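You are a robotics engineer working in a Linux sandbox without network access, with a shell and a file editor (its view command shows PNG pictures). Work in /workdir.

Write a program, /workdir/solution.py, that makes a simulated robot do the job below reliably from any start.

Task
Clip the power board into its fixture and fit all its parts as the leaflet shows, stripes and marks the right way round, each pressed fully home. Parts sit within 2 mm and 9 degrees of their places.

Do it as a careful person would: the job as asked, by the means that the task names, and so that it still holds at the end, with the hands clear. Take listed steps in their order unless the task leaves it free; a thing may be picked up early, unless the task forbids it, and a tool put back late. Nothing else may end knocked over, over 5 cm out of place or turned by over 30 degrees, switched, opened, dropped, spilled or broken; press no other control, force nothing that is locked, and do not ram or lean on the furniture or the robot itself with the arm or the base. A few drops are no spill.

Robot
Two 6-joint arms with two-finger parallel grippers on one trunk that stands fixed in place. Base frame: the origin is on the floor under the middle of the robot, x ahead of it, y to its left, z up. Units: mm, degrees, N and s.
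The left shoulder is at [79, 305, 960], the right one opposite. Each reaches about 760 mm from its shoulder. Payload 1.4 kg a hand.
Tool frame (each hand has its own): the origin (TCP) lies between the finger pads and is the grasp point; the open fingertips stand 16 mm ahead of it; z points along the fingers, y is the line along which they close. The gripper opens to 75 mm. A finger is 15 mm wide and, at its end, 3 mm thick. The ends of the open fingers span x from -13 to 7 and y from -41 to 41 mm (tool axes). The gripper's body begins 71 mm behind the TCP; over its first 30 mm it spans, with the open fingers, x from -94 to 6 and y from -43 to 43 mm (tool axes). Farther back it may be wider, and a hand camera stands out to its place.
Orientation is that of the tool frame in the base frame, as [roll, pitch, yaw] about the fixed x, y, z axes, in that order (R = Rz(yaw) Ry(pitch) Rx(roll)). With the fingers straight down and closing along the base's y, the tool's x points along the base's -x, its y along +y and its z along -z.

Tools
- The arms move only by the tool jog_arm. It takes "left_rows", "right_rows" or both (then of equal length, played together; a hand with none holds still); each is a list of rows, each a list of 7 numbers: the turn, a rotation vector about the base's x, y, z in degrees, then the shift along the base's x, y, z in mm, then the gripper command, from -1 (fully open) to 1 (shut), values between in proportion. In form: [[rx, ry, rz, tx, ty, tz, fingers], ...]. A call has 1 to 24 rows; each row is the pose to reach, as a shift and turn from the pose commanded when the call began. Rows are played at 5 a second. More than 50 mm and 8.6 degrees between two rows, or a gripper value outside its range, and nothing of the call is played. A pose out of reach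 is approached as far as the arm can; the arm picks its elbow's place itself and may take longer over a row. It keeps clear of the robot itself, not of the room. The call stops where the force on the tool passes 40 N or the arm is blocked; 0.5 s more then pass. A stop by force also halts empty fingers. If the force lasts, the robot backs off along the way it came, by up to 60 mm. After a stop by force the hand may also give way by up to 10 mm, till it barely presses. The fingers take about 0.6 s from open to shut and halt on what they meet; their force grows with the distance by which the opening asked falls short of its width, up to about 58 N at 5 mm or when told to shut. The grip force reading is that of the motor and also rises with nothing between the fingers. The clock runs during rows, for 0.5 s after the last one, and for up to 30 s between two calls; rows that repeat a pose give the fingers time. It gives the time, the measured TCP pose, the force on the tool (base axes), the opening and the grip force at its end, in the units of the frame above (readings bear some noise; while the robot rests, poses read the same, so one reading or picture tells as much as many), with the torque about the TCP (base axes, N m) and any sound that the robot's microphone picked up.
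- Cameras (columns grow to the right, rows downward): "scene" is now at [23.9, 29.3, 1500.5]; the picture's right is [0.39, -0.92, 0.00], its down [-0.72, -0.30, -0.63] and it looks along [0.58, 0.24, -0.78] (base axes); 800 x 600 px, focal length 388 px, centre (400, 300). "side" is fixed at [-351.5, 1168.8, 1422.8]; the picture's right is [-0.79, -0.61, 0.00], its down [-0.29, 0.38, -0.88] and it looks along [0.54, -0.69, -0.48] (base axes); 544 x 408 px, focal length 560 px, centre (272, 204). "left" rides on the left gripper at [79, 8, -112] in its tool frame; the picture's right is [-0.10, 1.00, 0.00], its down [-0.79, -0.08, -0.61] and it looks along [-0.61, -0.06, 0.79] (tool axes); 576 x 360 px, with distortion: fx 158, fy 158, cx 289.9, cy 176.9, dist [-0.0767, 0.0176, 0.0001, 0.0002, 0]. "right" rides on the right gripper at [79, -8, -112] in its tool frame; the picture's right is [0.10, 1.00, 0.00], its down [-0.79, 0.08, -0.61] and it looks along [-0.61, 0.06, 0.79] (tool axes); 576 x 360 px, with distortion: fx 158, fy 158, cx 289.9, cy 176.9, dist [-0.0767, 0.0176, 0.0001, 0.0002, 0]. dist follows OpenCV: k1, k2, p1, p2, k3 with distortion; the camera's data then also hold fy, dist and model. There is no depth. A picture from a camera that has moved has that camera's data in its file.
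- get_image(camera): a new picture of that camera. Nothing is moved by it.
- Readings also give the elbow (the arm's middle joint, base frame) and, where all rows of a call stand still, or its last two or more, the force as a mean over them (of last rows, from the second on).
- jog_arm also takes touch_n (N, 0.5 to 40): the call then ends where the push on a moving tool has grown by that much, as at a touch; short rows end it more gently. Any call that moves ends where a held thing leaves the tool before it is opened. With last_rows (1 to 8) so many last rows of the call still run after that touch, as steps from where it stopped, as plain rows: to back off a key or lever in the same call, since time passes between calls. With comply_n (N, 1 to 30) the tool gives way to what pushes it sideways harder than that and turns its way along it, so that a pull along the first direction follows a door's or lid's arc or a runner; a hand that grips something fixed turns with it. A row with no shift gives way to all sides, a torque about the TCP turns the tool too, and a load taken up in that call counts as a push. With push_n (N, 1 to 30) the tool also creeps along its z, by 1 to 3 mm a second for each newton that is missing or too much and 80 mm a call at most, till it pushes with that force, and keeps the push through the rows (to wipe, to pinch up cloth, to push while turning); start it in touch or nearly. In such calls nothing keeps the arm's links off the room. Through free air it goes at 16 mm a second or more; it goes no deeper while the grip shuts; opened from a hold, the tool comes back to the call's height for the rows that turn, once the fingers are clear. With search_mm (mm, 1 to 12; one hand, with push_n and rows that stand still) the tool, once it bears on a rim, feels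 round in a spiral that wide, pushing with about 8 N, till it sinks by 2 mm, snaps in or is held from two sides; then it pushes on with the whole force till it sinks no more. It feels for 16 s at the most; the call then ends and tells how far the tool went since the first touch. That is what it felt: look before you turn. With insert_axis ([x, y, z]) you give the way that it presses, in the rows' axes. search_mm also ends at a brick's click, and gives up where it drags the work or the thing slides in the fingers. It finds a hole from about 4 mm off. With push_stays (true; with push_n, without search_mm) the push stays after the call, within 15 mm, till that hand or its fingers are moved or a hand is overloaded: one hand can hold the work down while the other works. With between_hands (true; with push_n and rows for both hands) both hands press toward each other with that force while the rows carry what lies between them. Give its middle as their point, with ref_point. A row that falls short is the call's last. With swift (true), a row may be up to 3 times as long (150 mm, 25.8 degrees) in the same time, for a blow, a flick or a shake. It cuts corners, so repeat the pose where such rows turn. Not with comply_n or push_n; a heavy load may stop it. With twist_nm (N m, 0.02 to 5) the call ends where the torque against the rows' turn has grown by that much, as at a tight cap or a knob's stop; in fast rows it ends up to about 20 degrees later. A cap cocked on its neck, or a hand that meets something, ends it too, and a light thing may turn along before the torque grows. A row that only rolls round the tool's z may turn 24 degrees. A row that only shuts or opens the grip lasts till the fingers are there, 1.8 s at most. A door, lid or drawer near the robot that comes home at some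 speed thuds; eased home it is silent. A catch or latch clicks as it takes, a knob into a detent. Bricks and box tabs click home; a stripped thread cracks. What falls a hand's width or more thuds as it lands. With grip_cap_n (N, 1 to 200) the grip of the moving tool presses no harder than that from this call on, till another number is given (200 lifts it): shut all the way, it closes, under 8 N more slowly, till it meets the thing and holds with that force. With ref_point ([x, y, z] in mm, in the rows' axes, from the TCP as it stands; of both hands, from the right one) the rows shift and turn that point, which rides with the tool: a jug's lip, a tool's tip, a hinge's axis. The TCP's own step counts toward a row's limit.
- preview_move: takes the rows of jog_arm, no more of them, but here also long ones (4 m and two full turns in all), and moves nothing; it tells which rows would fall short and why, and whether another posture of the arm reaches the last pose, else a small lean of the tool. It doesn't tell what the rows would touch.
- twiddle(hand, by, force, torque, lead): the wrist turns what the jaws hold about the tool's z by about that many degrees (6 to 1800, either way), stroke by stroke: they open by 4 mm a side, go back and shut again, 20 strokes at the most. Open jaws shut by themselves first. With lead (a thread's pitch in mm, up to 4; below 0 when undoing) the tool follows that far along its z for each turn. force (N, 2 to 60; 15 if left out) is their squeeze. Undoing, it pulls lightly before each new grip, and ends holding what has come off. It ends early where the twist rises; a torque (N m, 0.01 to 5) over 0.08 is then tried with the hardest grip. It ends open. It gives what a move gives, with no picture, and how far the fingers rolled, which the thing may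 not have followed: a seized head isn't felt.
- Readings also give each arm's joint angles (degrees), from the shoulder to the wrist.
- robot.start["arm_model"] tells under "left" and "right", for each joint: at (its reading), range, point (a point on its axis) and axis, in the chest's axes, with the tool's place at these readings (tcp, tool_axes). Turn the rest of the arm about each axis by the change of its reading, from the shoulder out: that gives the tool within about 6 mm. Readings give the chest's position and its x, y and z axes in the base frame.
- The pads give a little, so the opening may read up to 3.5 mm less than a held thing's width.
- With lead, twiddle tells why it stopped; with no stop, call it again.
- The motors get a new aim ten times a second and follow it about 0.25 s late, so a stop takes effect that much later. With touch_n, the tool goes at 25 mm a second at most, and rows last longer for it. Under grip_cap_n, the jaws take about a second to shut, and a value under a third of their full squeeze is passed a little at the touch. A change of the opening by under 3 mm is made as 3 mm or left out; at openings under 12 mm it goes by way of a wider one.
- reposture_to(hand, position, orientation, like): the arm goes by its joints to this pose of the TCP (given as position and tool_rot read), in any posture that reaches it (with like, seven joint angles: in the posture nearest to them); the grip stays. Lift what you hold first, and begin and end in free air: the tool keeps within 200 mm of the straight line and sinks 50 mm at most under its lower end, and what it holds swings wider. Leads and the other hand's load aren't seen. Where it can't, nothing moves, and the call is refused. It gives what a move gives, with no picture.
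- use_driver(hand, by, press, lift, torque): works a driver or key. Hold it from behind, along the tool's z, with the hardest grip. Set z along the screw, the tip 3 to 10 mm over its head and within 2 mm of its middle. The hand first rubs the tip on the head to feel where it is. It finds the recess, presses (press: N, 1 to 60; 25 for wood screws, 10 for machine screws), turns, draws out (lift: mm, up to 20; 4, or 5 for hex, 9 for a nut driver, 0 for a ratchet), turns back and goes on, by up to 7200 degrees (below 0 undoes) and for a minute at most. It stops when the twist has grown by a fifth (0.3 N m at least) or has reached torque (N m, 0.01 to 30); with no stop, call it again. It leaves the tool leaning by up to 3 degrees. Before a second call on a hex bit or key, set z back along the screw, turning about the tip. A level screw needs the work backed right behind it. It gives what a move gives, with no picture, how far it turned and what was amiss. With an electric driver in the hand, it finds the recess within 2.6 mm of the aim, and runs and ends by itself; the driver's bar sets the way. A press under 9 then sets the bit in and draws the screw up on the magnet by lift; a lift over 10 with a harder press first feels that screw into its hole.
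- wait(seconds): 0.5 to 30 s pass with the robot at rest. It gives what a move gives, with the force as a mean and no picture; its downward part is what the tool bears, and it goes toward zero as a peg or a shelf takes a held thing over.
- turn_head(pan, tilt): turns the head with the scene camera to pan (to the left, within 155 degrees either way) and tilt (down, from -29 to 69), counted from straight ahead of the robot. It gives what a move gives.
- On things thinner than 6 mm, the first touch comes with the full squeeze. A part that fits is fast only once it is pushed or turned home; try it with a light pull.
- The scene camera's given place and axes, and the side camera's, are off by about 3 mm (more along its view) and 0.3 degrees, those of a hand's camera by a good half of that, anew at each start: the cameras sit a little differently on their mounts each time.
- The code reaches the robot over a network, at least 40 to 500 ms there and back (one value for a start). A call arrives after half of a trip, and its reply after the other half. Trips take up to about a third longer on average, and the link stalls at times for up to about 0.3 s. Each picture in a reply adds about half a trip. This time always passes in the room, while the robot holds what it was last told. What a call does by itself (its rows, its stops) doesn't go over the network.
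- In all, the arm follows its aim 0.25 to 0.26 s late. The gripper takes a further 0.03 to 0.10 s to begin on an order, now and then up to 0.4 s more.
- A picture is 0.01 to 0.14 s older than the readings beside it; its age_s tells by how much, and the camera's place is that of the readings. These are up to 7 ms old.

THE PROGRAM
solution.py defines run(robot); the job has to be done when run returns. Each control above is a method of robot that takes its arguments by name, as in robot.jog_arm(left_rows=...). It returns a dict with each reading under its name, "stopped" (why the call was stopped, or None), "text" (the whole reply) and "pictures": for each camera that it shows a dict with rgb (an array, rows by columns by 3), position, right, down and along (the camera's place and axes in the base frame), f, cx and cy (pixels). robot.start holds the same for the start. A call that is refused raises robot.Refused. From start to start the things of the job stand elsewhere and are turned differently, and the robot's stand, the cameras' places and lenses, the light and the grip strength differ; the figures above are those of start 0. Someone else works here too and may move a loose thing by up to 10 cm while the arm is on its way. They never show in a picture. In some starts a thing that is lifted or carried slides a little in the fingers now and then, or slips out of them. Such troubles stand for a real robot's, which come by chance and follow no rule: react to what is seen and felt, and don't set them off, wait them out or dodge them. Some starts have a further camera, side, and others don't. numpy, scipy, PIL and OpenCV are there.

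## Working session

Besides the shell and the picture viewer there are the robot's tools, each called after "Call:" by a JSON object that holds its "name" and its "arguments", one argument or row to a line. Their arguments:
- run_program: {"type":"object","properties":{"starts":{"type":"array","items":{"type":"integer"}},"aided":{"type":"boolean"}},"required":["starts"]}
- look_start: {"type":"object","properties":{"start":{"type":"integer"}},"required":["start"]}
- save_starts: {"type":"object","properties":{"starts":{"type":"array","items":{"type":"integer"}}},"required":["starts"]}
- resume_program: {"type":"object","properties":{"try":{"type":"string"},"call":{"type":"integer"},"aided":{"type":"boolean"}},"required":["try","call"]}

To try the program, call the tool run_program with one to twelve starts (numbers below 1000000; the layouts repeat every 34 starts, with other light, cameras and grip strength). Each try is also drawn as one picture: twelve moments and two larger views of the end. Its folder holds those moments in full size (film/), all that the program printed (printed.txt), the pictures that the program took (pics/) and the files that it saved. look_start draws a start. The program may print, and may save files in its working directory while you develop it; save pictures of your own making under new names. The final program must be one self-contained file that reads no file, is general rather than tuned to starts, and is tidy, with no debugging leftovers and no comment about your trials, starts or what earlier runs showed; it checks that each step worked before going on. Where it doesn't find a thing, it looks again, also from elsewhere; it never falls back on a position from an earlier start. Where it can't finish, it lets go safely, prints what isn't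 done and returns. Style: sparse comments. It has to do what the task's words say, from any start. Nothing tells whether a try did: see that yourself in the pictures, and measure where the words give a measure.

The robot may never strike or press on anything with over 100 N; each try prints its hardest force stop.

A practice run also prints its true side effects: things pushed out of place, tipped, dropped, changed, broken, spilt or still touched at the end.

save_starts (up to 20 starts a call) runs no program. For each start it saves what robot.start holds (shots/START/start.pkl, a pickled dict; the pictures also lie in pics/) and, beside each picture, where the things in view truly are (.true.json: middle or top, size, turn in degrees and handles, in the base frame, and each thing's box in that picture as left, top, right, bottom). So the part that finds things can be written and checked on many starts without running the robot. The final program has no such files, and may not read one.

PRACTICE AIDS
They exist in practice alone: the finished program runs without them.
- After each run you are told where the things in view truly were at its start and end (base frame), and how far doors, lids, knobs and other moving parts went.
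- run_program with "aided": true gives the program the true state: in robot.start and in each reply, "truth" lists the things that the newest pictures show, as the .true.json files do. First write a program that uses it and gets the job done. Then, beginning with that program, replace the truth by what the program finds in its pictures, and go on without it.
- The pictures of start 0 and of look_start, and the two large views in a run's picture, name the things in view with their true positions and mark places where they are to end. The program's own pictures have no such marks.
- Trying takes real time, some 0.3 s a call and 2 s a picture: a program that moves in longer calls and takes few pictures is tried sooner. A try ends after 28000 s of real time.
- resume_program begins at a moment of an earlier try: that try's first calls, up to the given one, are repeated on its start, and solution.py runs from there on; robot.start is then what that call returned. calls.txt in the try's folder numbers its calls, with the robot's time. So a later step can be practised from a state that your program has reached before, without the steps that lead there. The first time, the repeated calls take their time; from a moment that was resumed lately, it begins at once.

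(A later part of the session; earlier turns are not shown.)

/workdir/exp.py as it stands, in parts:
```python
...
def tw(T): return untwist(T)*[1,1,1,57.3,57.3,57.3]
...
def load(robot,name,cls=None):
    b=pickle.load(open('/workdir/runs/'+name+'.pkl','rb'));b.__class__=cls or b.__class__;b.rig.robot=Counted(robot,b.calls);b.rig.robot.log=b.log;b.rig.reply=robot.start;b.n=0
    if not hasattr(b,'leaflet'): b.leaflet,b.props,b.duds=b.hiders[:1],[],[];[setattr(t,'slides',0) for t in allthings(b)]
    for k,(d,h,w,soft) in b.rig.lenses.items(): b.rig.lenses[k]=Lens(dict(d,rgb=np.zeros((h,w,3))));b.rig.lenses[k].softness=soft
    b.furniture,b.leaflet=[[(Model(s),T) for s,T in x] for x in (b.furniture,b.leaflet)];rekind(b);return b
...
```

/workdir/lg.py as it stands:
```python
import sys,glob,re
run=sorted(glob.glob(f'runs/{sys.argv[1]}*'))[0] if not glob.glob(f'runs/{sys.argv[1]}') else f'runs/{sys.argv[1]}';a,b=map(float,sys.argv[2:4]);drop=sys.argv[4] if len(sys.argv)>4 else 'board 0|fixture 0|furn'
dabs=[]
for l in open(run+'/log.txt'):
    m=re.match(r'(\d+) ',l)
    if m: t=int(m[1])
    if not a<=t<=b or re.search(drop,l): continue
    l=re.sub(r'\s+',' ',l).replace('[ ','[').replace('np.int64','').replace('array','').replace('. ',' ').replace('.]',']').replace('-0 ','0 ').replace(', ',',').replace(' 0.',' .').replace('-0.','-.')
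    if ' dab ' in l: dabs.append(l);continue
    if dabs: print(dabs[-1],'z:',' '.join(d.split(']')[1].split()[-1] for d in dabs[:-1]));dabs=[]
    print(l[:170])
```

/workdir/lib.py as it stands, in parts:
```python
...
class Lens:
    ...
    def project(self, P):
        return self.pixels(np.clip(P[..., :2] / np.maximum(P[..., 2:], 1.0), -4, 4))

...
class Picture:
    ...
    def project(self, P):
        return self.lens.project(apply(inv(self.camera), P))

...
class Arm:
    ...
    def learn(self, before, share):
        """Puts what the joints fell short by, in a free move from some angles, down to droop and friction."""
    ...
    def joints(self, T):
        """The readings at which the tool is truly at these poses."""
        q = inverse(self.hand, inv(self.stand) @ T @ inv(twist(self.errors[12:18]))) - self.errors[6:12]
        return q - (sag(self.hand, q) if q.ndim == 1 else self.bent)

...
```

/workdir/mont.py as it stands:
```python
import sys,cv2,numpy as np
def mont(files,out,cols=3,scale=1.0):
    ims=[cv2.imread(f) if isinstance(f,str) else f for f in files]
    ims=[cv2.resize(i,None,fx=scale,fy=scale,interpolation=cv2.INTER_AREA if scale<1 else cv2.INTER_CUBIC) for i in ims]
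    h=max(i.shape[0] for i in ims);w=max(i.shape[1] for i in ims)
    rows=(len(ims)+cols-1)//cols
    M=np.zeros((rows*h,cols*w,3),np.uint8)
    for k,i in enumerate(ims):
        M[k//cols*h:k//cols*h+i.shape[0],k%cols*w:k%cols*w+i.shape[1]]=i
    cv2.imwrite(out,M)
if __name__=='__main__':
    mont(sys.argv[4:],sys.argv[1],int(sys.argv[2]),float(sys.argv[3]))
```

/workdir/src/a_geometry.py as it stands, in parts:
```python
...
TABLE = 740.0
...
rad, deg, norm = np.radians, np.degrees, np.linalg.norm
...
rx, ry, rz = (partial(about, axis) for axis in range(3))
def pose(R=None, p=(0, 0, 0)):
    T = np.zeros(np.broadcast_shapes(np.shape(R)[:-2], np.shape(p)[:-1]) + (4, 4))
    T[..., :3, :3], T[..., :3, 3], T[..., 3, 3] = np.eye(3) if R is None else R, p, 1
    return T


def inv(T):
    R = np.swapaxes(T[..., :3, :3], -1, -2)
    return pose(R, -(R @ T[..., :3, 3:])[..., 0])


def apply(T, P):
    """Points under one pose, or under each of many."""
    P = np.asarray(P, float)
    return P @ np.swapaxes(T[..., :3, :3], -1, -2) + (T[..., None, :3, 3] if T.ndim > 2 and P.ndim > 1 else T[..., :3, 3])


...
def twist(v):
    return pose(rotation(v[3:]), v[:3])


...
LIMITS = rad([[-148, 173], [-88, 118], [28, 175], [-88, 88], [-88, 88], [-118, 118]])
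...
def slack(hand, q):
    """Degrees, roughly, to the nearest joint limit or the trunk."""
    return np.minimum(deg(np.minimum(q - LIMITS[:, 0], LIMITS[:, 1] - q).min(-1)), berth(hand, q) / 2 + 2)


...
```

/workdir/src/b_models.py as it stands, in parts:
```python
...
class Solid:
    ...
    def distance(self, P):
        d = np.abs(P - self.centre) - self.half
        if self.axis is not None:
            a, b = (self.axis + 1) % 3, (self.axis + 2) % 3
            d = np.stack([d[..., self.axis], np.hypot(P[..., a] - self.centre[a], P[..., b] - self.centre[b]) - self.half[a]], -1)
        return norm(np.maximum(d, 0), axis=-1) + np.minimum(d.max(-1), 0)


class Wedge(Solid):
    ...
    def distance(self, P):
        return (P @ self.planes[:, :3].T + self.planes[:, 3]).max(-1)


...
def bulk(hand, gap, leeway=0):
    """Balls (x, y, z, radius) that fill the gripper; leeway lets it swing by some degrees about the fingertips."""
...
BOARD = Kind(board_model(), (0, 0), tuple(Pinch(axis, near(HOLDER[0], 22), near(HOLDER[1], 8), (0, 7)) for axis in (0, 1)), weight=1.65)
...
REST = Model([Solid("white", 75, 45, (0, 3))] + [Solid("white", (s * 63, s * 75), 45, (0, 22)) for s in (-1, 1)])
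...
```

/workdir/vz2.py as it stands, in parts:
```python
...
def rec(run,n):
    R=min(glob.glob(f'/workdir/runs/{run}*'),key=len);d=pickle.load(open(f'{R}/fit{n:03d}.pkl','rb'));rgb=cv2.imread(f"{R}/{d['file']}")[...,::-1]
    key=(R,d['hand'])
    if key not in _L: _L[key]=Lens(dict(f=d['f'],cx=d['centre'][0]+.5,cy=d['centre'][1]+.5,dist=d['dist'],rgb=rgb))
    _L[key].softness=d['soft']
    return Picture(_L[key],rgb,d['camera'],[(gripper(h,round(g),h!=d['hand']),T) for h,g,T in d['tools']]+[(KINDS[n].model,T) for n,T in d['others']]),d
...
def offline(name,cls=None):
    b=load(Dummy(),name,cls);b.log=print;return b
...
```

View /workdir/v/a.png

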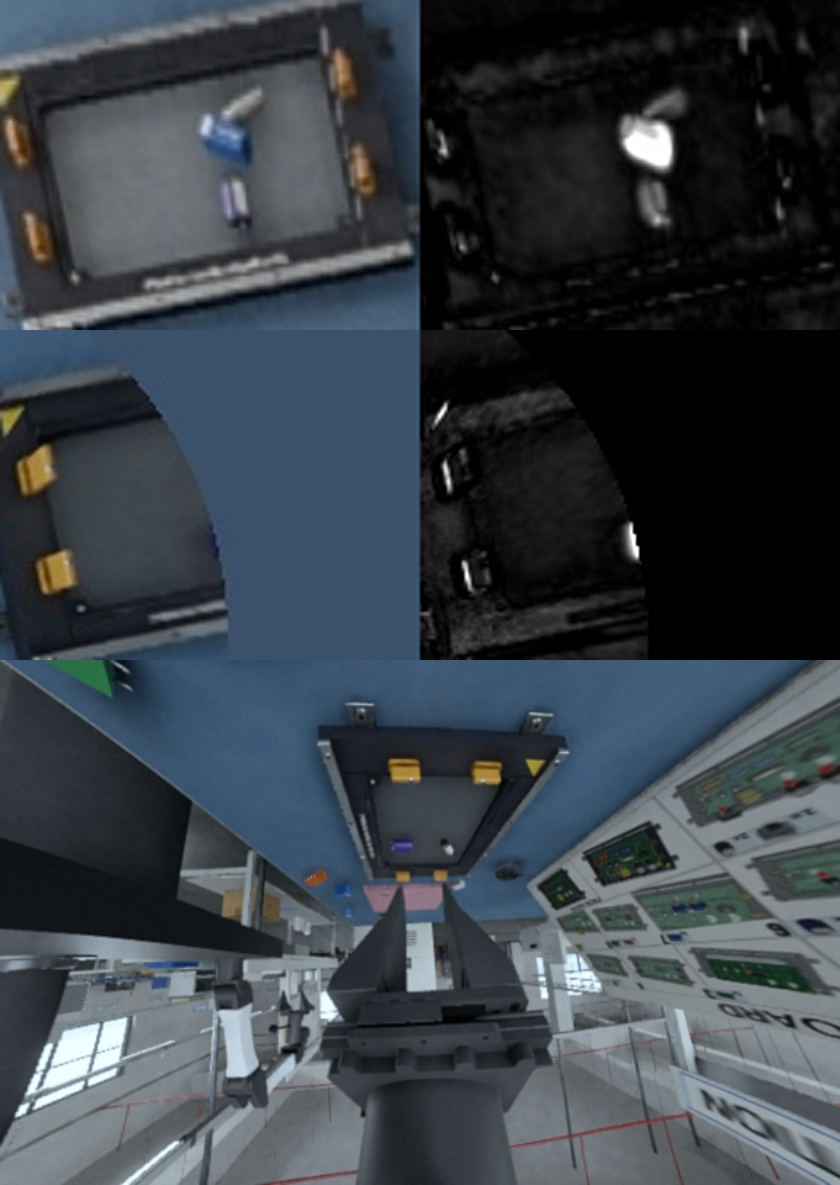

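```bash
cd /workdir; python lg.py 046_start139 328 420 furn | cut -c1-150 | head -30; python lg.py 046_start143 152 240 furn | cut -c1-150 | head -24;  python lg.py 046_start137 272 330 furn | cut -c1-150 | head -24; cat src/e_grasps.py | sed -n 18,123p; grep -n "^BOARD\b" -B22 -A6 src/b_models.py
```

```text
328 see 40 l fixture .77 1790 .89 
328 == 2 lay the board in call 115 cpu 113 MB 216 
331 weigh 2 [(0,0,2806),(1,0,-2238)] 
331 see 42 l board .77 2809 .76 
331 plan board .78 left ((16),([-21.7,-7 ,11.6,0 ,133.3,0 ])) 
341 see 43 l board .58 -128 .51 
341 see 44 l board .56 -432 .5 
345 see 45 l board .87 3566 .93 
345 plan board .78 left ((16),([-21.7,-7 ,11.6,0 ,133.3,0 ])) 
348 see 46 l board .63 782 .58 
353 see 47 l board .55 -1764 .29 
365 TROUBLE the left hand doesn't get to where it should @lay_board.fetch.pick 
371 see 48 l fixture .75 3199 .76 
374 ident 50 [432.6 169.4] 
384 ident 51 [432.6 169.4] 
394 see 52 l board .79 2778 .78 
394 plan board .75 left ((16),([-21.7,-7 ,11.6,0 ,133.3,0 ])) 
399 see 53 l board .59 40 .54 
403 see 54 l board .45 -3019 .28 
414 TROUBLE the left hand doesn't get to where it should @lay_board.fetch.pick 
152 see 28 l fixture .82 1223 .93 
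152 == 2 lay the board in call 68 cpu 39 MB 196 
157 weigh 2 [(0,0,5932),(1,0,-775)] 
157 see 30 l board .85 5937 .9 
157 plan board .6 left ((44),([-16 ,-11.9,12.7,-108.4,108.4,32.3])) 
164 see 31 l board .85 4862 .88 
170 see 32 l board .81 3695 .82 
182 TROUBLE the left hand doesn't get to where it should @lay_board.fetch.pick 
188 see 33 l fixture .84 2772 .9 
192 ident 35 [414.8 120.3] 
202 ident 36 [414.8 120.3] 
212 ident 37 [483.5 116.2] 
223 ident 38 [483.5 116.2] 
234 see 39 l board .87 4697 .91 
234 plan board .59 left ((44),([-16 ,-11.9,12.7,-108.4,108.4,32.3])) 
240 see 40 l board .85 4511 .89 
272 see 52 r fixture .9 1590 .84 
272 == 2 lay the board in call 125 cpu 96 MB 218 
275 weigh 2 [(0,0,2705),(1,0,-1804)] 
275 see 54 l board .78 2720 .7 
275 plan board 1.11 left ((16),([-36.2,-7 ,14.6,0 ,135 ,0 ])) 
284 see 55 l board .53 -1114 .21 
284 see 56 l board .47 -1358 .2 
287 see 57 l board .82 1763 .66 
287 plan board 1.13 left ((16),([-36.2,-7 ,14.6,0 ,135 ,0 ])) 
289 see 58 l board .52 -1130 .22 
289 see 59 l board .49 -1246 .22 
295 see 60 l board .81 2259 .67 
295 plan board 1.1 left ((16),([-36.2,-7 ,14.6,0 ,135 ,0 ])) 
301 see 61 l board .53 -969 .25 
301 see 62 l board .49 -1128 .25 
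304 see 63 l board .81 1705 .65 
304 plan board 1.12 left ((16),([-36.2,-7 ,14.6,0 ,135 ,0 ])) 
306 see 64 l board .53 -1083 .21 
306 see 65 l board .46 -1349 .21 
313 see 66 l board .79 1922 .63 
313 TROUBLE there is no good grasp on the board @attempt.lay_board 
318 see 67 r fixture .81 3625 .83 
323 see 69 l board .82 1719 .66 
323 plan board 1.09 left ((16),([-36.2,-7 ,14.6,0 ,135 ,0 ])) 
def height(poses, balls):
    return (poses[:, 2, :3] @ balls[:, :3].T - balls[:, 3]).min(1) + poses[:, 2, 3] - TABLE


def apart(hand, q, other):
    """Room between the arms' links, at joint angles of one and of the other."""
    gaps = norm(limbs(hand, q)[..., None, :] - limbs(OTHER[hand], other)[..., None, :, :], axis=-1) - 85
    gaps[..., -2:, -2:] = np.inf
    return gaps.min((-1, -2))


def rim(model, T):
    """Small balls on the edges of a thing."""
    P = np.concatenate([model.hull[::len(model.hull) // 24 + 1], model.box.corners * 0.5 + model.middle * 0.5])
    if model.box.half.max() > 50:
        P = np.concatenate([P, [(x, y, -0.8) for x in np.linspace(-100, 100, 11) for y in np.linspace(-65, 65, 8)]])
    return np.c_[apply(T, P), np.zeros(len(P))]


@dataclass
class Grasps:
    """Tool poses in a part's frame, the part's width there, and what each costs."""
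    T: np.ndarray
    width: np.ndarray
    cost: np.ndarray

    def __getitem__(self, which):
        return Grasps(self.T[which], self.width[which], self.cost[which])

    def __len__(self):
        return len(self.T)

    def plus(self, cost):
        """These grasps with a further cost, the cheapest first, without the impossible ones."""
        total = self.cost + cost
        return Grasps(self.T, self.width, total)[np.argsort(total)[:np.isfinite(total).sum()]]

    def sample(self, n):
        return self[draw(self.cost, n)]

    @staticmethod
    def join(sets):
        return Grasps(*(np.concatenate([getattr(s, name) for s in sets]) for name in ("T", "width", "cost")))


CHANCE = np.random.default_rng(0)


def draw(costs, n):
    """Which n to look into: mostly cheap ones."""
    return np.argsort(costs - 0.3 * CHANCE.gumbel(size=len(costs)))[:n]


def tight(gap, least):
    return np.where(gap > least, (2.2 / np.maximum(gap - least + 1.5, 1)) ** 2, np.inf)


def together(hand, givers, takers):
    """The cost of both grippers being on a part, for each pair of grasps."""
    rel = inv(givers.T)[:, None] @ takers.T
    gaps = np.where(rel[..., 2, 2] < 0.6, 8.0, -1.0)
    for a, b in itertools.product(np.unique(givers.width), np.unique(takers.width)):
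        for own, other, count in ((a, b + 10, 16), (a + 6, b, 16), (a, b + 10, None), (a + 6, b, None)):
            which = (gaps > 3) & (givers.width == a)[:, None] & (takers.width == b)
            room = clearance(rel[which], bulk(OTHER[hand], other)[:count], [(gripper(hand, own), np.eye(4))], 8.0)
            gaps[which] = np.minimum(gaps[which], room)
    return tight(gaps, 3)


def weakness(kind, face, T):
    """From 0 for a full grip to over 1 for one that can't be trusted."""
    u, v = (face.across + 1) % 3, (face.across + 2) % 3
    steps = np.linspace(-0.92, 0.92, 12)
    spots = np.tile(face.centre, (144, 1))
    spots[:, [u, v]] += np.array(list(itertools.product(steps, steps))) * face.half[[u, v]]
    x, _, z = np.moveaxis(apply(inv(T), spots), -1, 0)
    touch = (z < 16) & (z > -4) & (x < EDGE) & (x > FINGER[0][1] + 0.9 * (z - 16))
    count = touch.sum(1) + 1e-6
    centre = touch @ spots / count[:, None]
    reach = np.sqrt(np.maximum(touch @ (spots * spots).sum(1) / count - (centre * centre).sum(1), 1e-6))
    narrow = min(face.half[u], face.half[v])
    area = count / 36 * face.half[u] * face.half[v] * max(3.5 / narrow, 1)
    off = norm((centre - kind.model.middle)[:, [k for k in (u, v) if k != 2]], axis=1) * (kind is not BOARD)
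    return (2.0 / reach) ** 2 + (35 / area) ** 2 + (off / 9) ** 2


@lru_cache(None)
def grasps(kind, rough=False):
    """Ways to hold a part; the rough ones, end to end, only serve to move it on the table."""
    sets = []
    for face in (kind.ends, *kind.makeshift) if rough else kind.pinches:
        a, u, v = face.across, (face.across + 1) % 3, (face.across + 2) % 3
        n = 12000 if kind.axis is None and kind is not BOARD else 60000
        turn, flip = CHANCE.uniform(0, 2 * math.pi, n), CHANCE.choice((-1, 1), n)
        y, z = flip[:, None] * np.eye(3)[a], np.outer(np.cos(turn), np.eye(3)[u]) + np.outer(np.sin(turn), np.eye(3)[v])
        x = np.cross(y, z)
        tip = face.centre + CHANCE.uniform(-1, 1, (n, 3)) * np.maximum(face.half, 7) * (np.arange(3) != a)
        T, width = pose(np.stack([x, y, z], -1), tip - 16 * z - 0.75 * x), round(2 * face.half[a])
        cost = np.concatenate([weakness(kind, face, some) for some in np.array_split(T, n // 3000)])
        found = Grasps(T, np.full(n, width), cost + rough)[(cost < 1.3) & (((tip - face.centre) * z).sum(1) < 9)]
        found = found[np.concatenate([clearance(some, bulk("left", width), [(kind.model, np.eye(4))], 1.0) > -1.2
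                                      for some in np.array_split(found.T, n // 3000)])]
        if kind.axis is not None:
            found.T = pose(about(kind.axis, CHANCE.uniform(0, math.pi, len(found)))) @ found.T
        sets.append(found)
    return Grasps.join(sets)
406-
407-
408-KINDS = {
409-    "header": Kind(header(), (14, 25.6), (Pinch(1, 6, 12, (0, 15)),), (0.94, 0, -0.342), makeshift=(Pinch(0, (-6, 8), 4, (7, 14)),)),
410-    "fuse": Kind(fuse(), (0, 0), (Pinch(1, 12, 5.1, 1.5), Pinch(0, 19, 4.4, 4.4)), axis=0, marked=False, vague=1.2, snaps=True),
411-    "choke": Kind(choke(), (27.8, 19.6), (Pinch(1, 10, 7.5, (6, 26)), Pinch(0, 12.5, 7, (12, 18))), marked=False),
412-    "small capacitor": Kind(capacitor("purple", 8, 24.8, 7.5), (18, 18), (Pinch(1, 1.5, 8, (0, 25)),), (-1, 0, 0), 2),
413-    "relay": Kind(relay(), (31, 14.8), (Pinch(1, 14.5, 6.5, (0, 20.5)), Pinch(0, 14.5, 6.5, (0, 20.5)))),
414-    "four-way terminal": Kind(terminal("orange", 4), (41.8, 15.6), (Pinch(1, 20, 7, (0, 15)), Pinch(0, 20, 7, (0, 19))), (0, -1, 0), snaps=True),
415-    "three-way terminal": Kind(terminal("green", 3), (32, 15.6), (Pinch(1, 15, 7, (0, 15)), Pinch(0, 15, 7, (0, 19))), (0, -1, 0), snaps=True),
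416-    "transformer": Kind(transformer(), (43.6, 36.8), (Pinch(1, 9.5, 16.5, (6, 29)), Pinch(0, 21, 7.5, (0, 32))), weight=1.5),
417-    "regulator": Kind(regulator(), (35.8, 26), (Pinch(0, 17, (-6.5, 11.5), (0, 39)), Pinch(1, 8, 11.5, (6, 26))), (0, -1, 0), snaps=True),
418-    "large capacitor": Kind(capacitor("brown", 12.5, 40.5, 10), (26.8, 26.8), (Pinch(1, 1.5, 12.5, (0, 40.5)),), (-1, 0, 0), 2, snaps=True),
419-}
420-SLOTS = [
421-    Slot("header", (82, -7)), Slot("fuse", tuple(HOLDER)),
422-    Slot("choke", (-66, -7)), Slot("small capacitor", (32, -7)), Slot("small capacitor", (57, -7), 180),
423-    Slot("relay", (-20, -46)), Slot("relay", (19, -46)),
424-    Slot("four-way terminal", (64, -46)), Slot("three-way terminal", (-64, -46)),
425-    Slot("transformer", (20, 35)),
426-    Slot("regulator", (70, 35)), Slot("large capacitor", (-32, 35)), Slot("large capacitor", (-68, 35)),
427-]
428:BOARD = Kind(board_model(), (0, 0), tuple(Pinch(axis, near(HOLDER[0], 22), near(HOLDER[1], 8), (0, 7)) for axis in (0, 1)), weight=1.65)
429-BOARD_CORNERS = CORNERS[::2] * (100, 65, 0)
430-LUMP = Kind(Model([post("black", 0, 0, 20, (0, 32))]))
431-PIVOTS = list(itertools.product((-109, 109), (-28, 28)))
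432-FIXTURE, CLIP = fixture_model(), clip_model()
433-OPEN_FIXTURE = Model(FIXTURE.solids + [Solid("amber", near(x, s.half[1]), y + np.sign(y) * np.array(near(s.centre[0], s.half[0])),
434-                                             near(s.centre[2], s.half[2])) for x, y in PIVOTS for s in CLIP.solids[:2]], FIXTURE.marks)
```

```bash
cd /workdir; rm -f v/*; python - <<'E'
import cv2,numpy as np,pickle
def sh(r,n):
    d=pickle.load(open(f'runs/{r}/fit{n:03d}.pkl','rb'));i=cv2.imread(f'runs/{r}/'+d['file'])[::-1,::-1]
    f=cv2.imread(f'runs/{r}/fit{n:03d}.jpg');o=np.zeros((360,400,3),np.uint8);f=f[:360,:400];o[:f.shape[0],:f.shape[1]]=f
    return np.hstack([i,o])
cv2.imwrite('v/a.png',np.vstack([sh('046_start137',55),sh('046_start139',47),sh('046_start143',32)]))
E
sed -n 68,95p runs/046_start143/calls.txt | tr '\n' ';'; cat src/c_vision.py | sed -n 1,428p | grep -n "^class \|^def \|    def " | head -60
```

```text
68 152.3 s get_image;69 157.3 s jog_arm;70 157.5 s get_image;71 164.3 s jog_arm;72 164.6 s get_image;73 166.2 s jog_arm;74 167.2 s jog_arm;75 168.3 s jog_arm;76 169.3 s jog_arm;77 170.3 s jog_arm;78 170.6 s get_image;79 172.1 s jog_arm;80 173.3 s jog_arm;81 174.3 s jog_arm;82 175.3 s jog_arm;83 176.3 s jog_arm;84 177.3 s jog_arm;85 178.5 s jog_arm;86 179.5 s jog_arm;87 180.5 s jog_arm;88 181.5 s jog_arm;89 183.2 s jog_arm;90 184.4 s reposture_to;91 188.0 s jog_arm;92 188.3 s get_image;93 191.5 s jog_arm;94 191.9 s get_image;95 201.5 s jog_arm;5:def blur(img, sigma):
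9:def grow(mask, n):
13:def fill_in(img, known, sigma=1.5):
22:class Lens:
23:    def __init__(self, data):
34:    def pixels(self, xy):
41:    def project(self, P):
44:    def rays(self, box, fine=1):
52:    def window(self, T, solid, pad):
66:class Picture:
72:    def project(self, P):
75:    def ray(self, u, v):
79:    def on_plane(self, uv, point, normal):
84:def cast(lens, model, T, box, fine=1):
115:class Drawing:
118:    def __init__(self, lens, model, T, box, fine=2):
156:    def colours(self, up, ground):
163:def nearest(picture, box):
177:def band(img, weight, scale, wide):
179:    def mean(s):
187:def slope(img, axis):
191:class Comparison:
194:    def __init__(self, picture, model, T, scale, fine=2):
244:    def sample(self, T):
248:    def refine(self, prior, information, rounds=5):
268:    def verdict(self):
279:class Estimate:
288:def fit(picture, model, T, cov, scales=(1.5, 0.7, 0, 0), start=None):
301:def squash(img):
305:def shades(rgb):
312:def correlate(img, template):
316:class Search:
319:    def __init__(self, picture, place, size, reach, normal=UP):
339:    def gains(self, drawing, up, cut):
346:    def score(self, model, T):
363:    def climb(self, model, gain, T, axes):
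371:    def best(self, model, poses, keep, least=0):
380:def unlike(seen, colour):
389:class Sieve(Search):
392:    def __init__(self, picture, place, reach, flats, on_table):
409:    def evidence(self, paint):
415:    def gains(self, drawing, up, cut):
426:def lying(rests, place, level, step=20):
```

View /workdir/v/a.png

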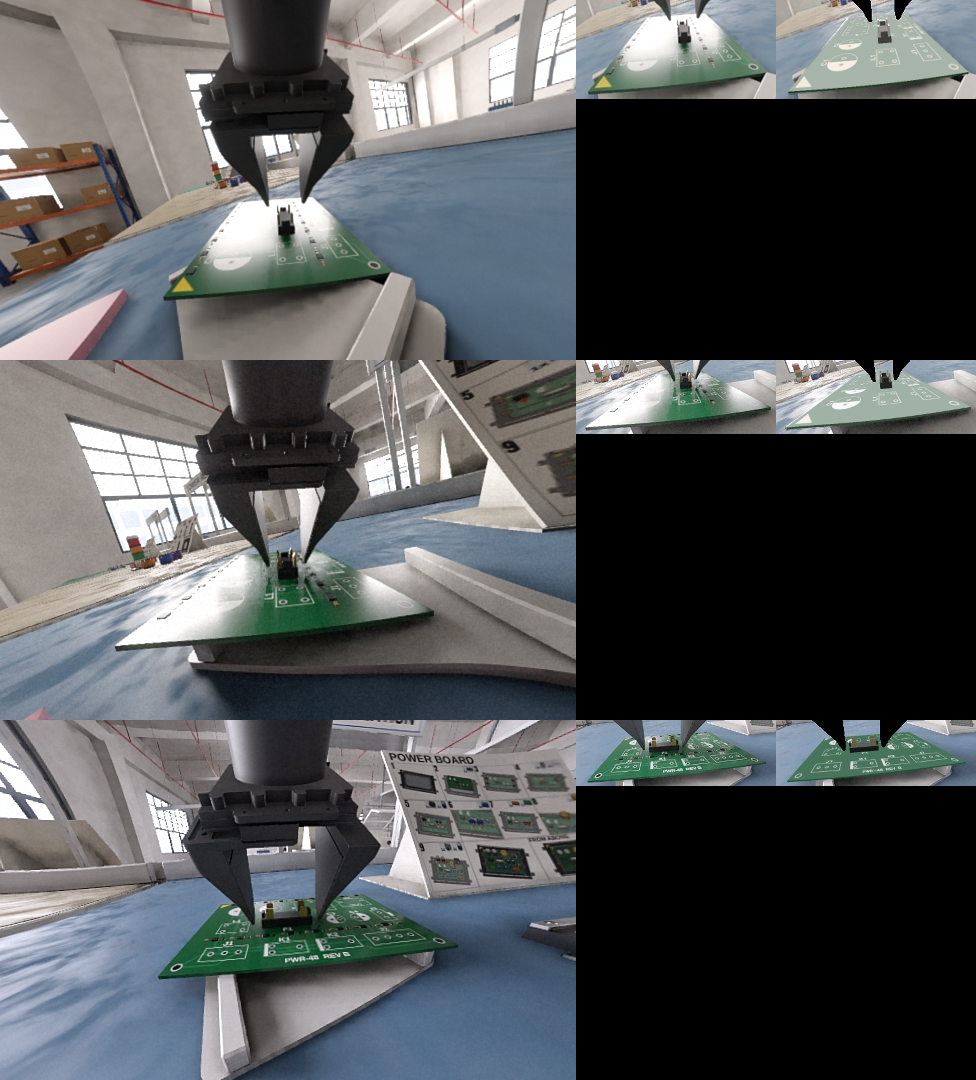

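```bash
cd /workdir; cat t77.py; python - <<'E'
import json,numpy as np
np.set_printoptions(precision=2,suppress=True,linewidth=200)
for r,a,b in (('143',160,183),('139',346,366)):
  for l in open(f'runs/046_start{r}/learn.txt'):
    d=json.loads(l)
    if a<d[0]<b: print(d[0],np.array(d[4]),np.array(d[5]),np.array(d[7]).astype(int))
E
ls runs/046_start143 | grep -v "^fit\|^shot" | tr '\n' ' '; ls runs/046_start143/film runs/046_start143/pics | head -30 | tr '\n' ' '
```

```text
import sys,json,numpy as np
np.set_printoptions(precision=2,suppress=True,linewidth=200)
R=sys.argv[1];iv=[(float(a),float(b)) for a,b in zip(sys.argv[2::2],sys.argv[3::2])]
for l in open(f'runs/{R}/learn.txt'):
    t,h,w,c,short,droop,fr,sg,lev=json.loads(l)
    if any(a<=t<=b for a,b in iv): print(t,h[0],np.array(short),np.array(droop)[1:4],np.array(fr)[:4],''.join('+' if x>0 else '-' for x in sg))
164.3 [ 0.12 -0.04 -0.35  0.28  0.16  0.08] [ 0.02 -0.05  0.   -0.1  -0.07  0.07] [-1 -1  1 -1 -1 -1]
166.2 [ 0.11  0.31  0.11  0.06 -0.    0.  ] [ 0.03 -0.06 -0.02 -0.08 -0.05  0.08] [ 1  1  1 -1  1  1]
167.2 [-0.    0.28 -0.2   0.11 -0.   -0.  ] [ 0.05  0.01 -0.   -0.07 -0.05  0.08] [1 1 1 1 1 1]
168.3 [-0.14 -0.58  0.6  -0.57 -0.    0.  ] [ 0.05  0.09 -0.06 -0.04 -0.05  0.08] [-1  1 -1  1  1 -1]
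169.3 [ 0.   -0.58  0.56 -0.36 -0.    0.  ] [ 0.01 -0.08  0.12 -0.21 -0.05  0.08] [-1 -1  1 -1  1 -1]
170.3 [ 0.   -0.08 -0.47  0.49 -0.   -0.  ] [ 0.01 -0.26  0.28 -0.32 -0.05  0.08] [-1 -1  1 -1  1  1]
172.1 [-0.    0.88 -0.21  0.06 -0.   -0.  ] [ 0.01 -0.28  0.14 -0.17 -0.05  0.08] [ 1  1 -1 -1  1  1]
173.3 [-0.    0.63 -0.37  0.2   0.   -0.04] [ 0.01 -0.1   0.1  -0.16 -0.05  0.08] [ 1  1 -1  1 -1 -1]
174.3 [-0.    0.62 -0.36  0.38  0.   -0.03] [ 0.01  0.08 -0.01 -0.1  -0.05  0.07] [ 1  1 -1  1 -1 -1]
175.3 [-0.    0.57 -0.21  0.25  0.    0.  ] [ 0.01  0.27 -0.12  0.01 -0.05  0.06] [ 1  1 -1  1 -1 -1]
176.3 [ 0.01  0.32  0.26 -0.14  0.1   0.07] [ 0.01  0.44 -0.18  0.09 -0.05  0.06] [ 1  1 -1  1  1  1]
177.3 [ 0.01  0.25  0.23  0.37  0.04 -0.  ] [ 0.01  0.54 -0.11  0.05 -0.02  0.08] [ 1  1  1 -1  1  1]
178.5 [ 0.01  0.28  0.1   0.51  0.04 -0.15] [ 0.01  0.61 -0.04  0.16 -0.01  0.08] [ 1  1  1  1  1 -1]
179.5 [ 0.03  0.2   0.24  0.35  0.03 -0.14] [ 0.02  0.69 -0.01  0.31  0.    0.04] [ 1  1  1  1  1 -1]
180.5 [ 0.04  0.27  0.11  0.51  0.05 -0.15] [ 0.03  0.76  0.06  0.42  0.01 -0.01] [ 1  1  1  1  1 -1]
181.5 [ 0.04  0.27  0.11  0.51  0.05 -0.15] [ 0.04  0.84  0.1   0.57  0.02 -0.05] [ 1  1  1  1  1 -1]
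348.5 [-0.09  0.67 -0.03 -0.1  -0.   -0.  ] [ 0.12 -0.13  0.09  0.12  0.01  0.13] [-1  1  1 -1  1  1]
350.7 [-0.01  0.28 -0.58  0.24 -0.    0.12] [ 0.11 -0.08  0.09  0.11  0.01  0.13] [-1  1  1 -1  1 -1]
351.7 [-0.05  0.17 -0.43 -0.25 -0.   -0.1 ] [ 0.11 -0.02 -0.03  0.16  0.01  0.16] [-1  1 -1  1  1  1]
352.7 [-0.04 -0.17  0.21 -0.18 -0.07 -0.  ] [ 0.1   0.03 -0.15  0.08  0.01  0.13] [-1  1 -1 -1 -1 -1]
354.5 [-0.08  0.53 -0.26  0.33  0.38 -0.07] [ 0.08 -0.02 -0.09  0.03 -0.01  0.13] [-1  1  1 -1 -1 -1]
355.5 [-0.02  0.59 -0.2   0.32  0.4  -0.02] [ 0.07  0.08 -0.14  0.1   0.07  0.11] [-1  1 -1  1  1 -1]
356.5 [ 0.    0.15  0.4   0.26 -0.23  0.  ] [ 0.06  0.26 -0.2   0.19  0.19  0.11] [-1  1 -1  1  1 -1]
357.7 [ 0.    0.12  0.4   0.32 -0.17 -0.  ] [ 0.06  0.31 -0.09  0.27  0.12  0.11] [-1  1  1  1 -1  1]
359.2 [-0.    0.06  0.31  0.71  0.   -0.  ] [0.06 0.34 0.03 0.37 0.07 0.11] [ 1  1  1  1 -1  1]
360.5 [-0.   -0.    0.17  0.99 -0.43 -0.  ] [0.06 0.36 0.13 0.58 0.07 0.11] [1 1 1 1 1 1]
361.7 [-0.    0.04  0.07  1.05 -0.14  0.  ] [ 0.06  0.36  0.18  0.86 -0.06  0.11] [ 1  1  1  1 -1 -1]
362.7 [-0.13 -0.   -0.    1.28 -0.25  0.  ] [ 0.06  0.38  0.2   0.86 -0.1   0.11] [-1  1  1  1 -1 -1]
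363.7 [-0.14  0.03  0.    1.12  0.12 -0.02] [ 0.02  0.38  0.2   0.86 -0.18  0.11] [-1  1 -1  1 -1 -1]
364.7 [0.   0.02 0.   1.26 0.04 0.  ] [-0.02  0.38  0.2   0.86 -0.14  0.1 ] [-1  1 -1  1  1 -1]
calls.txt film film.png learn.txt log.txt odd001.jpg odd029.jpg odd034.jpg odd043.jpg odd048.jpg odd073.jpg odd078.jpg odd089.jpg odd094.jpg odd103.jpg pics printed.txt scene001.pkl scene001.png scene029.pkl scene029.png scene034.pkl scene034.png scene043.pkl scene043.png scene048.pkl scene048.png scene073.pkl scene073.png scene078.pkl scene078.png scene089.pkl scene089.png scene094.pkl scene094.png scene103.pkl scene103.png solution.py state0.pkl state38.pkl state68.pkl runs/046_start143/film: 00_0s.png 01_29s.png 02_55s.png 03_93s.png 04_122s.png 05_164s.png 06_223s.png 07_281s.png 08_365s.png 09_459s.png 10_575s.png 11_694s.png  runs/046_start143/pics: 000_left.json 000_left.png 000_right.json 000_right.png 000_scene.json 000_scene.png 000_side.json 000_side.png 005_scene.json 005_scene.png 008_left.json 008_left.png 009_left.json 009_left.png 011_left.json 
```

```bash
cd /workdir; cat vz2.py; grep -n "def gripper" -B32 -A42 src/b_models.py | sed -n 1,100p
```

```text
from exp import *
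from mont import mont
import glob
_L={}
def rec(run,n):
    R=min(glob.glob(f'/workdir/runs/{run}*'),key=len);d=pickle.load(open(f'{R}/fit{n:03d}.pkl','rb'));rgb=cv2.imread(f"{R}/{d['file']}")[...,::-1]
    key=(R,d['hand'])
    if key not in _L: _L[key]=Lens(dict(f=d['f'],cx=d['centre'][0]+.5,cy=d['centre'][1]+.5,dist=d['dist'],rgb=rgb))
    _L[key].softness=d['soft']
    return Picture(_L[key],rgb,d['camera'],[(gripper(h,round(g),h!=d['hand']),T) for h,g,T in d['tools']]+[(KINDS[n].model,T) for n,T in d['others']]),d
def crop(P,c,r=45,size=240,gam=.65):
    u,v=P.project(np.array(c,float));u=int(u);v=int(v)
    i=np.pad(P.rgb,((r,r),(r,r),(0,0)))[v:v+2*r,u:u+2*r]
    return cv2.resize((255*(i[::-1,::-1,::-1]/255)**gam).astype(np.uint8),(size,size),interpolation=cv2.INTER_CUBIC)
class Dummy:
    start={'t':0};Refused=Exception
def offline(name,cls=None):
    b=load(Dummy(),name,cls);b.log=print;return b
def multi(model,T,Ps,cov=None,n=3):
    for it in range(n):
        c=spread(4,8,pose(None,model.middle)) if cov is None or it else cov
        for P in Ps:
            e=fit(P,model,T,c+spread(.5,.3),(1.5,.8,0,0) if not it else (.7,0,0))
            if e.match>.3: T,c=e.T,e.cov
    return T
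def shows(model,T,Ps,size=200,cov=None):
    es=[fit(P,model,T,cov if cov is not None else spread(1,1),(0,0)) for P in Ps];print([round(float(e.match),2) for e in es])
    return [show(e.last,size) for e in es if e.last]
265-
266-
267-def clip_model():
268-    return Model([Solid("amber", (-7.5, 15.3), 4.9, (0.3, 3.4)), Solid("amber", (-6.5, 14.4), 2.1, (3.4, 15.5)),
269-                  post("metal", 0, 0, 2, (15, 16))])
270-
271-
272-# Sections of a finger: z, the x of its slanted edge, its inner and its outer face.
273-FINGER = (16, -5, 0, 2.9), (-8, -26.5, 0.7, 6.8), (-46, -70, 3.2, 22.3), (-52, -94, 3.2, 27), (-66, -94, 3.2, 27)
274-EDGE = 6.5
275-
276-
277-def leaflet_model():
278-    def marks(P, N, paints):
279-        x, z = P[:, 0], P[:, 2]
280-        mark(paints, (np.abs(np.abs(np.abs(x) - 100) - 50) < 41) & (np.abs(z % 81 - 34) < 22) & (z < 230) & ((z > 80) | (x < -100)), "floor")
281-        mark(paints, (np.abs(np.abs(x - 53) - 79) < 53) & (np.abs(z - 46) < 29), "black")
282-    return Model([Wedge("white", [(x, y + t, z) for x in (-211, 211) for y, z in ((0, 0), (150, 266)) for t in (0, 6)])], marks)
283-
284-
285-def wing(pivot, turn):
286-    """A swing clip on the fixture, from open at 0 degrees to shut at 90."""
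287-    return pose(rz(np.sign(pivot[1]) * rad(90 + np.sign(pivot[0]) * turn)), (*pivot, 0))
288-
289-
290-@lru_cache(32)
291-def fingers(gap, pieces=2):
292-    return Model([Wedge("finger", [(x, s * (gap / 2 + y), z) for z, slant, *faces in FINGER[k:k + 2] for x in (slant, EDGE) for y in faces])
293-                  for s in (-1, 1) for k in range(pieces)])
294-
295-
296-@lru_cache(32)
297:def gripper(hand, gap, camera=True):
298-    y = 9 * SIDE[hand]
299-    body = [Solid("finger", (-94, 7), 43, (-92, -65)), post("finger", -44, 0, 29, (-200, -92))]
300-    stalk = [Solid("finger", (-20, 90), near(y, 10), (-130, -113)), Solid("finger", (73, 103), near(y, 12), (-139, -109))]
301-    return Model(fingers(gap, 4).solids + body + stalk * camera)
302-
303-
304-@lru_cache(64)
305-def bulk(hand, gap, leeway=0):
306-    """Balls (x, y, z, radius) that fill the gripper; leeway lets it swing by some degrees about the fingertips."""
307-    balls = []
308-    for z in (14.6, 11, 7, 2, -4, -11, -19, -28, -39, -54):
309-        slant, inner, outer = (np.interp(-z, [-f[0] for f in FINGER], [f[k] for f in FINGER]) for k in (1, 2, 3))
310-        r = (outer - inner) / 2
311-        for x in np.linspace(slant + r, EDGE - r, int((EDGE - slant) / (2.5 + 1.3 * r)) + 1):
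312-            balls += [(x, s * (gap / 2 + inner + r), z, r + max(-0.04 * z, 0)) for s in (-1, 1)]
313-    balls += [(x, y, -78, 20) for x in (-81, -56, -31, -6) for y in (-30, -10, 10, 30)]
314-    balls += [(-44, 0, z, 34) for z in (-110, -140, -170)] + [(x, 9 * SIDE[hand], -122, 13) for x in (0, 20, 40, 60)]
315-    balls = np.array(balls + [(88, 9 * SIDE[hand], -124, 19)])
316-    balls[:, 3] += rad(leeway) * np.hypot(balls[:, 0], balls[:, 2] - 16)
317-    return balls
318-
319-
320-class Pinch(Solid):
321-    """Two opposite faces to grip: those of a box across one axis."""
322-
323-    def __init__(self, across, x, y, z):
324-        super().__init__("black", x, y, z)
325-        self.across = across
326-
327-
328-@dataclass(eq=False)
329-class Kind:
330-    """A sort of part: its outline on the board, its grips, its flattest side, and the axis that it is round about."""
331-    model: Model
332-    outline: tuple = (0, 0)
333-    pinches: tuple = ()
334-    down: tuple = (0, 0, -1)
335-    axis: int = None
336-    marked: bool = True
337-    makeshift: tuple = ()
338-    vague: float = 0.4
339-    snaps: bool = False
```

```bash
cd /workdir; cat > t86.py <<'E'
from vz2 import *
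for r,n,G,w,rest,st in (('046_start143',32,[-16,-11.9,12.7,-108.4,108.4,32.3],59,((594,320),-78),68),('046_start139',47,[-21.7,-7,11.6,0,133.3,0],31,((550,367),-75),115)):
    P,d=rec(r,n);b=offline(f'{r}/state{st}')
    print([(m.box.half,T[:3,3]) for m,T in b.furniture])
    T=d['T'];G=twist(np.array(G)/[1,1,1,57.3,57.3,57.3]);tool=[t for h,g,t in d['tools'] if h=='left'][0]
    print('board',T[:3,3],T[:3,2],'tool now in board',tw(inv(T)@tool),'tip',apply(G,(0.75,0,16)))
    B=bulk('left',w);Q=apply(T@G,B[:,:3]);R=pose(rz(rad(rest[1])),(*rest[0],TABLE))
    print('table',(Q[:,2]-B[:,3]-TABLE).min(),'rest',(REST.distance(apply(inv(R),Q))-B[:,3]).min(),'board',(x:=BOARD.model.distance(apply(G,B[:,:3]))-B[:,3]).min(),B[np.argmin(x)])
    print('q',deg(b.arms['left'].joints(T@G)),slack('left',b.arms['left'].joints(T@G)),deg(LIMITS.T))
E
python t86.py; grep -n "def board_model" -A32 src/b_models.py; grep -n "def untwist" -A6 src/a_geometry.py; grep "see .* board" runs/046_start143/log.txt | head -12
```

```text
[(array([100.,  90.,   9.]), array([ 454.1, -295.8,  740. ])), (array([120. ,  32. ,   4.5]), array([372.1, 303.4, 740. ]))]
board [635.3 322.8 757.7] [ 0. -0.  1.] tool now in board [ -16.   -13.2   19.9 -108.5  108.5   32.2] tip [-16.   -3.8  -1.1]
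table 13.86459430755724 rest 10.864594307557201 board -1.1423570630653777 [ 0.1 31.1 14.6  1.5]
q [-4.  57.8 70.4 18.  -4.5 -9.5] 42.4277016897472 [[-148.  -88.   28.  -88.  -88. -118.]
 [ 173.  118.  175.   88.   88.  118.]]
[(array([100.,  90.,   9.]), array([ 427.2, -255.8,  740. ])), (array([120. ,  32. ,   4.5]), array([410. , 354.8, 740. ]))]
board [592.8 429.9 756.4] [ 0.1 -0.1  1. ] tool now in board [-21.8  -7.1  21.    0.  133.4   0.1] tip [-10.6  -7.    0.1]
table 9.135130758480045 rest 5.7817746018191265 board -1.1591790388036145 [  4.7 -17.4  11.    1.8]
q [-4.9 48.5 95.8 -4.6 26.1 12.3] 61.86514452933041 [[-148.  -88.   28.  -88.  -88. -118.]
 [ 173.  118.  175.   88.   88.  118.]]
241:def board_model():
242-    x, y = HOLDER
243-    holder = [Solid("black", near(x, 22), near(y, 8), (0, 8))]
244-    holder += [Solid("black", near(x + s * 21, 1), near(y, 4.2), (8, 14.5)) for s in (-1, 1)]
245-    holder += [Solid("brass", near(x + s * 14.4, 3.5), near(y + t * 6.3, 0.9), (8, 19.5)) for s in (-1, 1) for t in (-1, 1)]
246-    return Model([Solid("resist", 100, 65, (-1.6, 0))] + holder, ink=silkscreen())
247-
248-
249-def fixture_model():
250-    def marks(P, N, paints):
251-        x, y = P[:, 0], P[:, 1]
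252-        top = (N[:, 2] > 0.9) & (np.abs(P[:, 2]) < 0.1)
253-        mark(paints, top & (x > -117.8) & (y - 82 > 1.3 * (x + 103.3)), "yellow")
254-        mark(paints, top & (np.abs(x - 1.5) < 48) & (np.abs(y + 74) < 2.6), "lid")
255-        screw = np.hypot(np.abs(np.abs(x) - 80) - 40, np.abs(y) - 86) < 1.6
256-        mark(paints, screw & (N[:, 2] > 0.9), "black")
257-    solids = [Solid("floor", 100, 65, (-12, -10.3))]
258-    for s in (-1, 1):
259-        solids += [Solid("frame", (s * 100.5, s * 130), 90, (-12, 0)), Solid("frame", 100.5, (s * 65.5, s * 90), (-12, 0)),
260-                   Solid("frame", (s * 95, s * 100.5), 65.5, (-12, -1.8)), Solid("frame", 95, (s * 60, s * 65.5), (-12, -1.8)),
261-                   Solid("frame", (s * 86, s * 95), (-60, -52), (-12, -1.8)), post("metal", s * 92, -58, 1.6, (-2, 1.5)),
262-                   Solid("rail", 130, (s * 82, s * 90), (0, 4))]
263-        solids += [Solid("floor", (s * 130, s * 146), near(y, 10), (-12, -9)) for y in (-60, 60)]
264-    return Model(solids, marks)
265-
266-
267-def clip_model():
268-    return Model([Solid("amber", (-7.5, 15.3), 4.9, (0.3, 3.4)), Solid("amber", (-6.5, 14.4), 2.1, (3.4, 15.5)),
269-                  post("metal", 0, 0, 2, (15, 16))])
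270-
271-
272-# Sections of a finger: z, the x of its slanted edge, its inner and its outer face.
273-FINGER = (16, -5, 0, 2.9), (-8, -26.5, 0.7, 6.8), (-46, -70, 3.2, 22.3), (-52, -94, 3.2, 27), (-66, -94, 3.2, 27)
74:def untwist(T):
75-    return np.r_[T[:3, 3], Rotation.from_matrix(T[:3, :3]).as_rotvec()]
76-
77-
78-def skew(p):
79-    return np.array([[0, -p[2], p[1]], [p[2], 0, -p[0]], [-p[1], p[0], 0]])
80-
157   see 30 l board 0.85 5937 0.9 
164   see 31 l board 0.85 4862 0.88 
170   see 32 l board 0.81 3695 0.82 
234   see 39 l board 0.87 4697 0.91 
240   see 40 l board 0.85 4511 0.89 
244   see 41 l board 0.83 4151 0.84 
267   see 44 l board 0.88 5040 0.91 
272   see 45 l board 0.85 4648 0.89 
276   see 46 l board 0.82 3823 0.83 
459   see 74 l board 0.85 4249 0.9 
465   see 75 l board 0.79 3735 0.81 
469   see 76 l board 0.74 2907 0.71 
```

```bash
cd /workdir; cat > t87.py <<'E'
from vz2 import *
ims=[]
for a in sys.argv[1:]:
    r,n=a.split(':');P,d=rec(r,int(n))
    h,g,tool=[t for t in d['tools'] if t[0]==d['hand']][0];k=6;R=42
    c=P.project(apply(tool,(0,0,14))).astype(int);i=P.rgb[c[1]-R//2-8:c[1]+R//2+8,c[0]-R-8:c[0]+R+8];o=c-(R+8,R//2+8)
    i=cv2.resize((255*(i[...,::-1]/255)**.6).astype(np.uint8),None,fx=k,fy=k,interpolation=cv2.INTER_CUBIC)
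    def dot(p,col): cv2.circle(i,tuple(((P.project(p)-o+.5)*k).astype(int).tolist()),2,col,-1)
    for s in (-1,1):
        for x in (-5,6.5):
            for y in (0,2.9): dot(apply(tool,(x,s*(g/2+y),16)),(0,0,255))
    if d['name']=='board':
        for p in BOARD.model.solids[1].corners: dot(apply(d['T'],p),(0,255,255))
        print(g,[apply(inv(d['T'])@tool,(x,s*g/2,16)) for s in (-1,1) for x in (-5,6.5)])
    ims.append(i[::-1,::-1])
mont(ims,'v/a.png',2,1)
E
python t87.py 046_start143:31 046_start143:32 046_start143:41 046_start139:47
```

```text
59.1 [array([11.6, -0.5, 29.7]), array([ 11.6, -10.1,  23.5]), array([-47.5,  -0.6,  29.7]), array([-47.5, -10.2,  23.5])]
59.1 [array([13.5, -0.3,  9.2]), array([13.5, -9.9,  2.9]), array([-45.6,  -0.3,   9.2]), array([-45.6,  -9.9,   2.9])]
59.1 [array([13.6,  0.5, 13.1]), array([13.7, -9.1,  6.8]), array([-45.5,   0.5,  13. ]), array([-45.4,  -9.2,   6.7])]
30.8 [array([ -6.7, -22.4,  13.6]), array([-14.6, -22.4,   5.2]), array([-6.7,  8.4, 13.6]), array([-14.6,   8.4,   5.3])]
```

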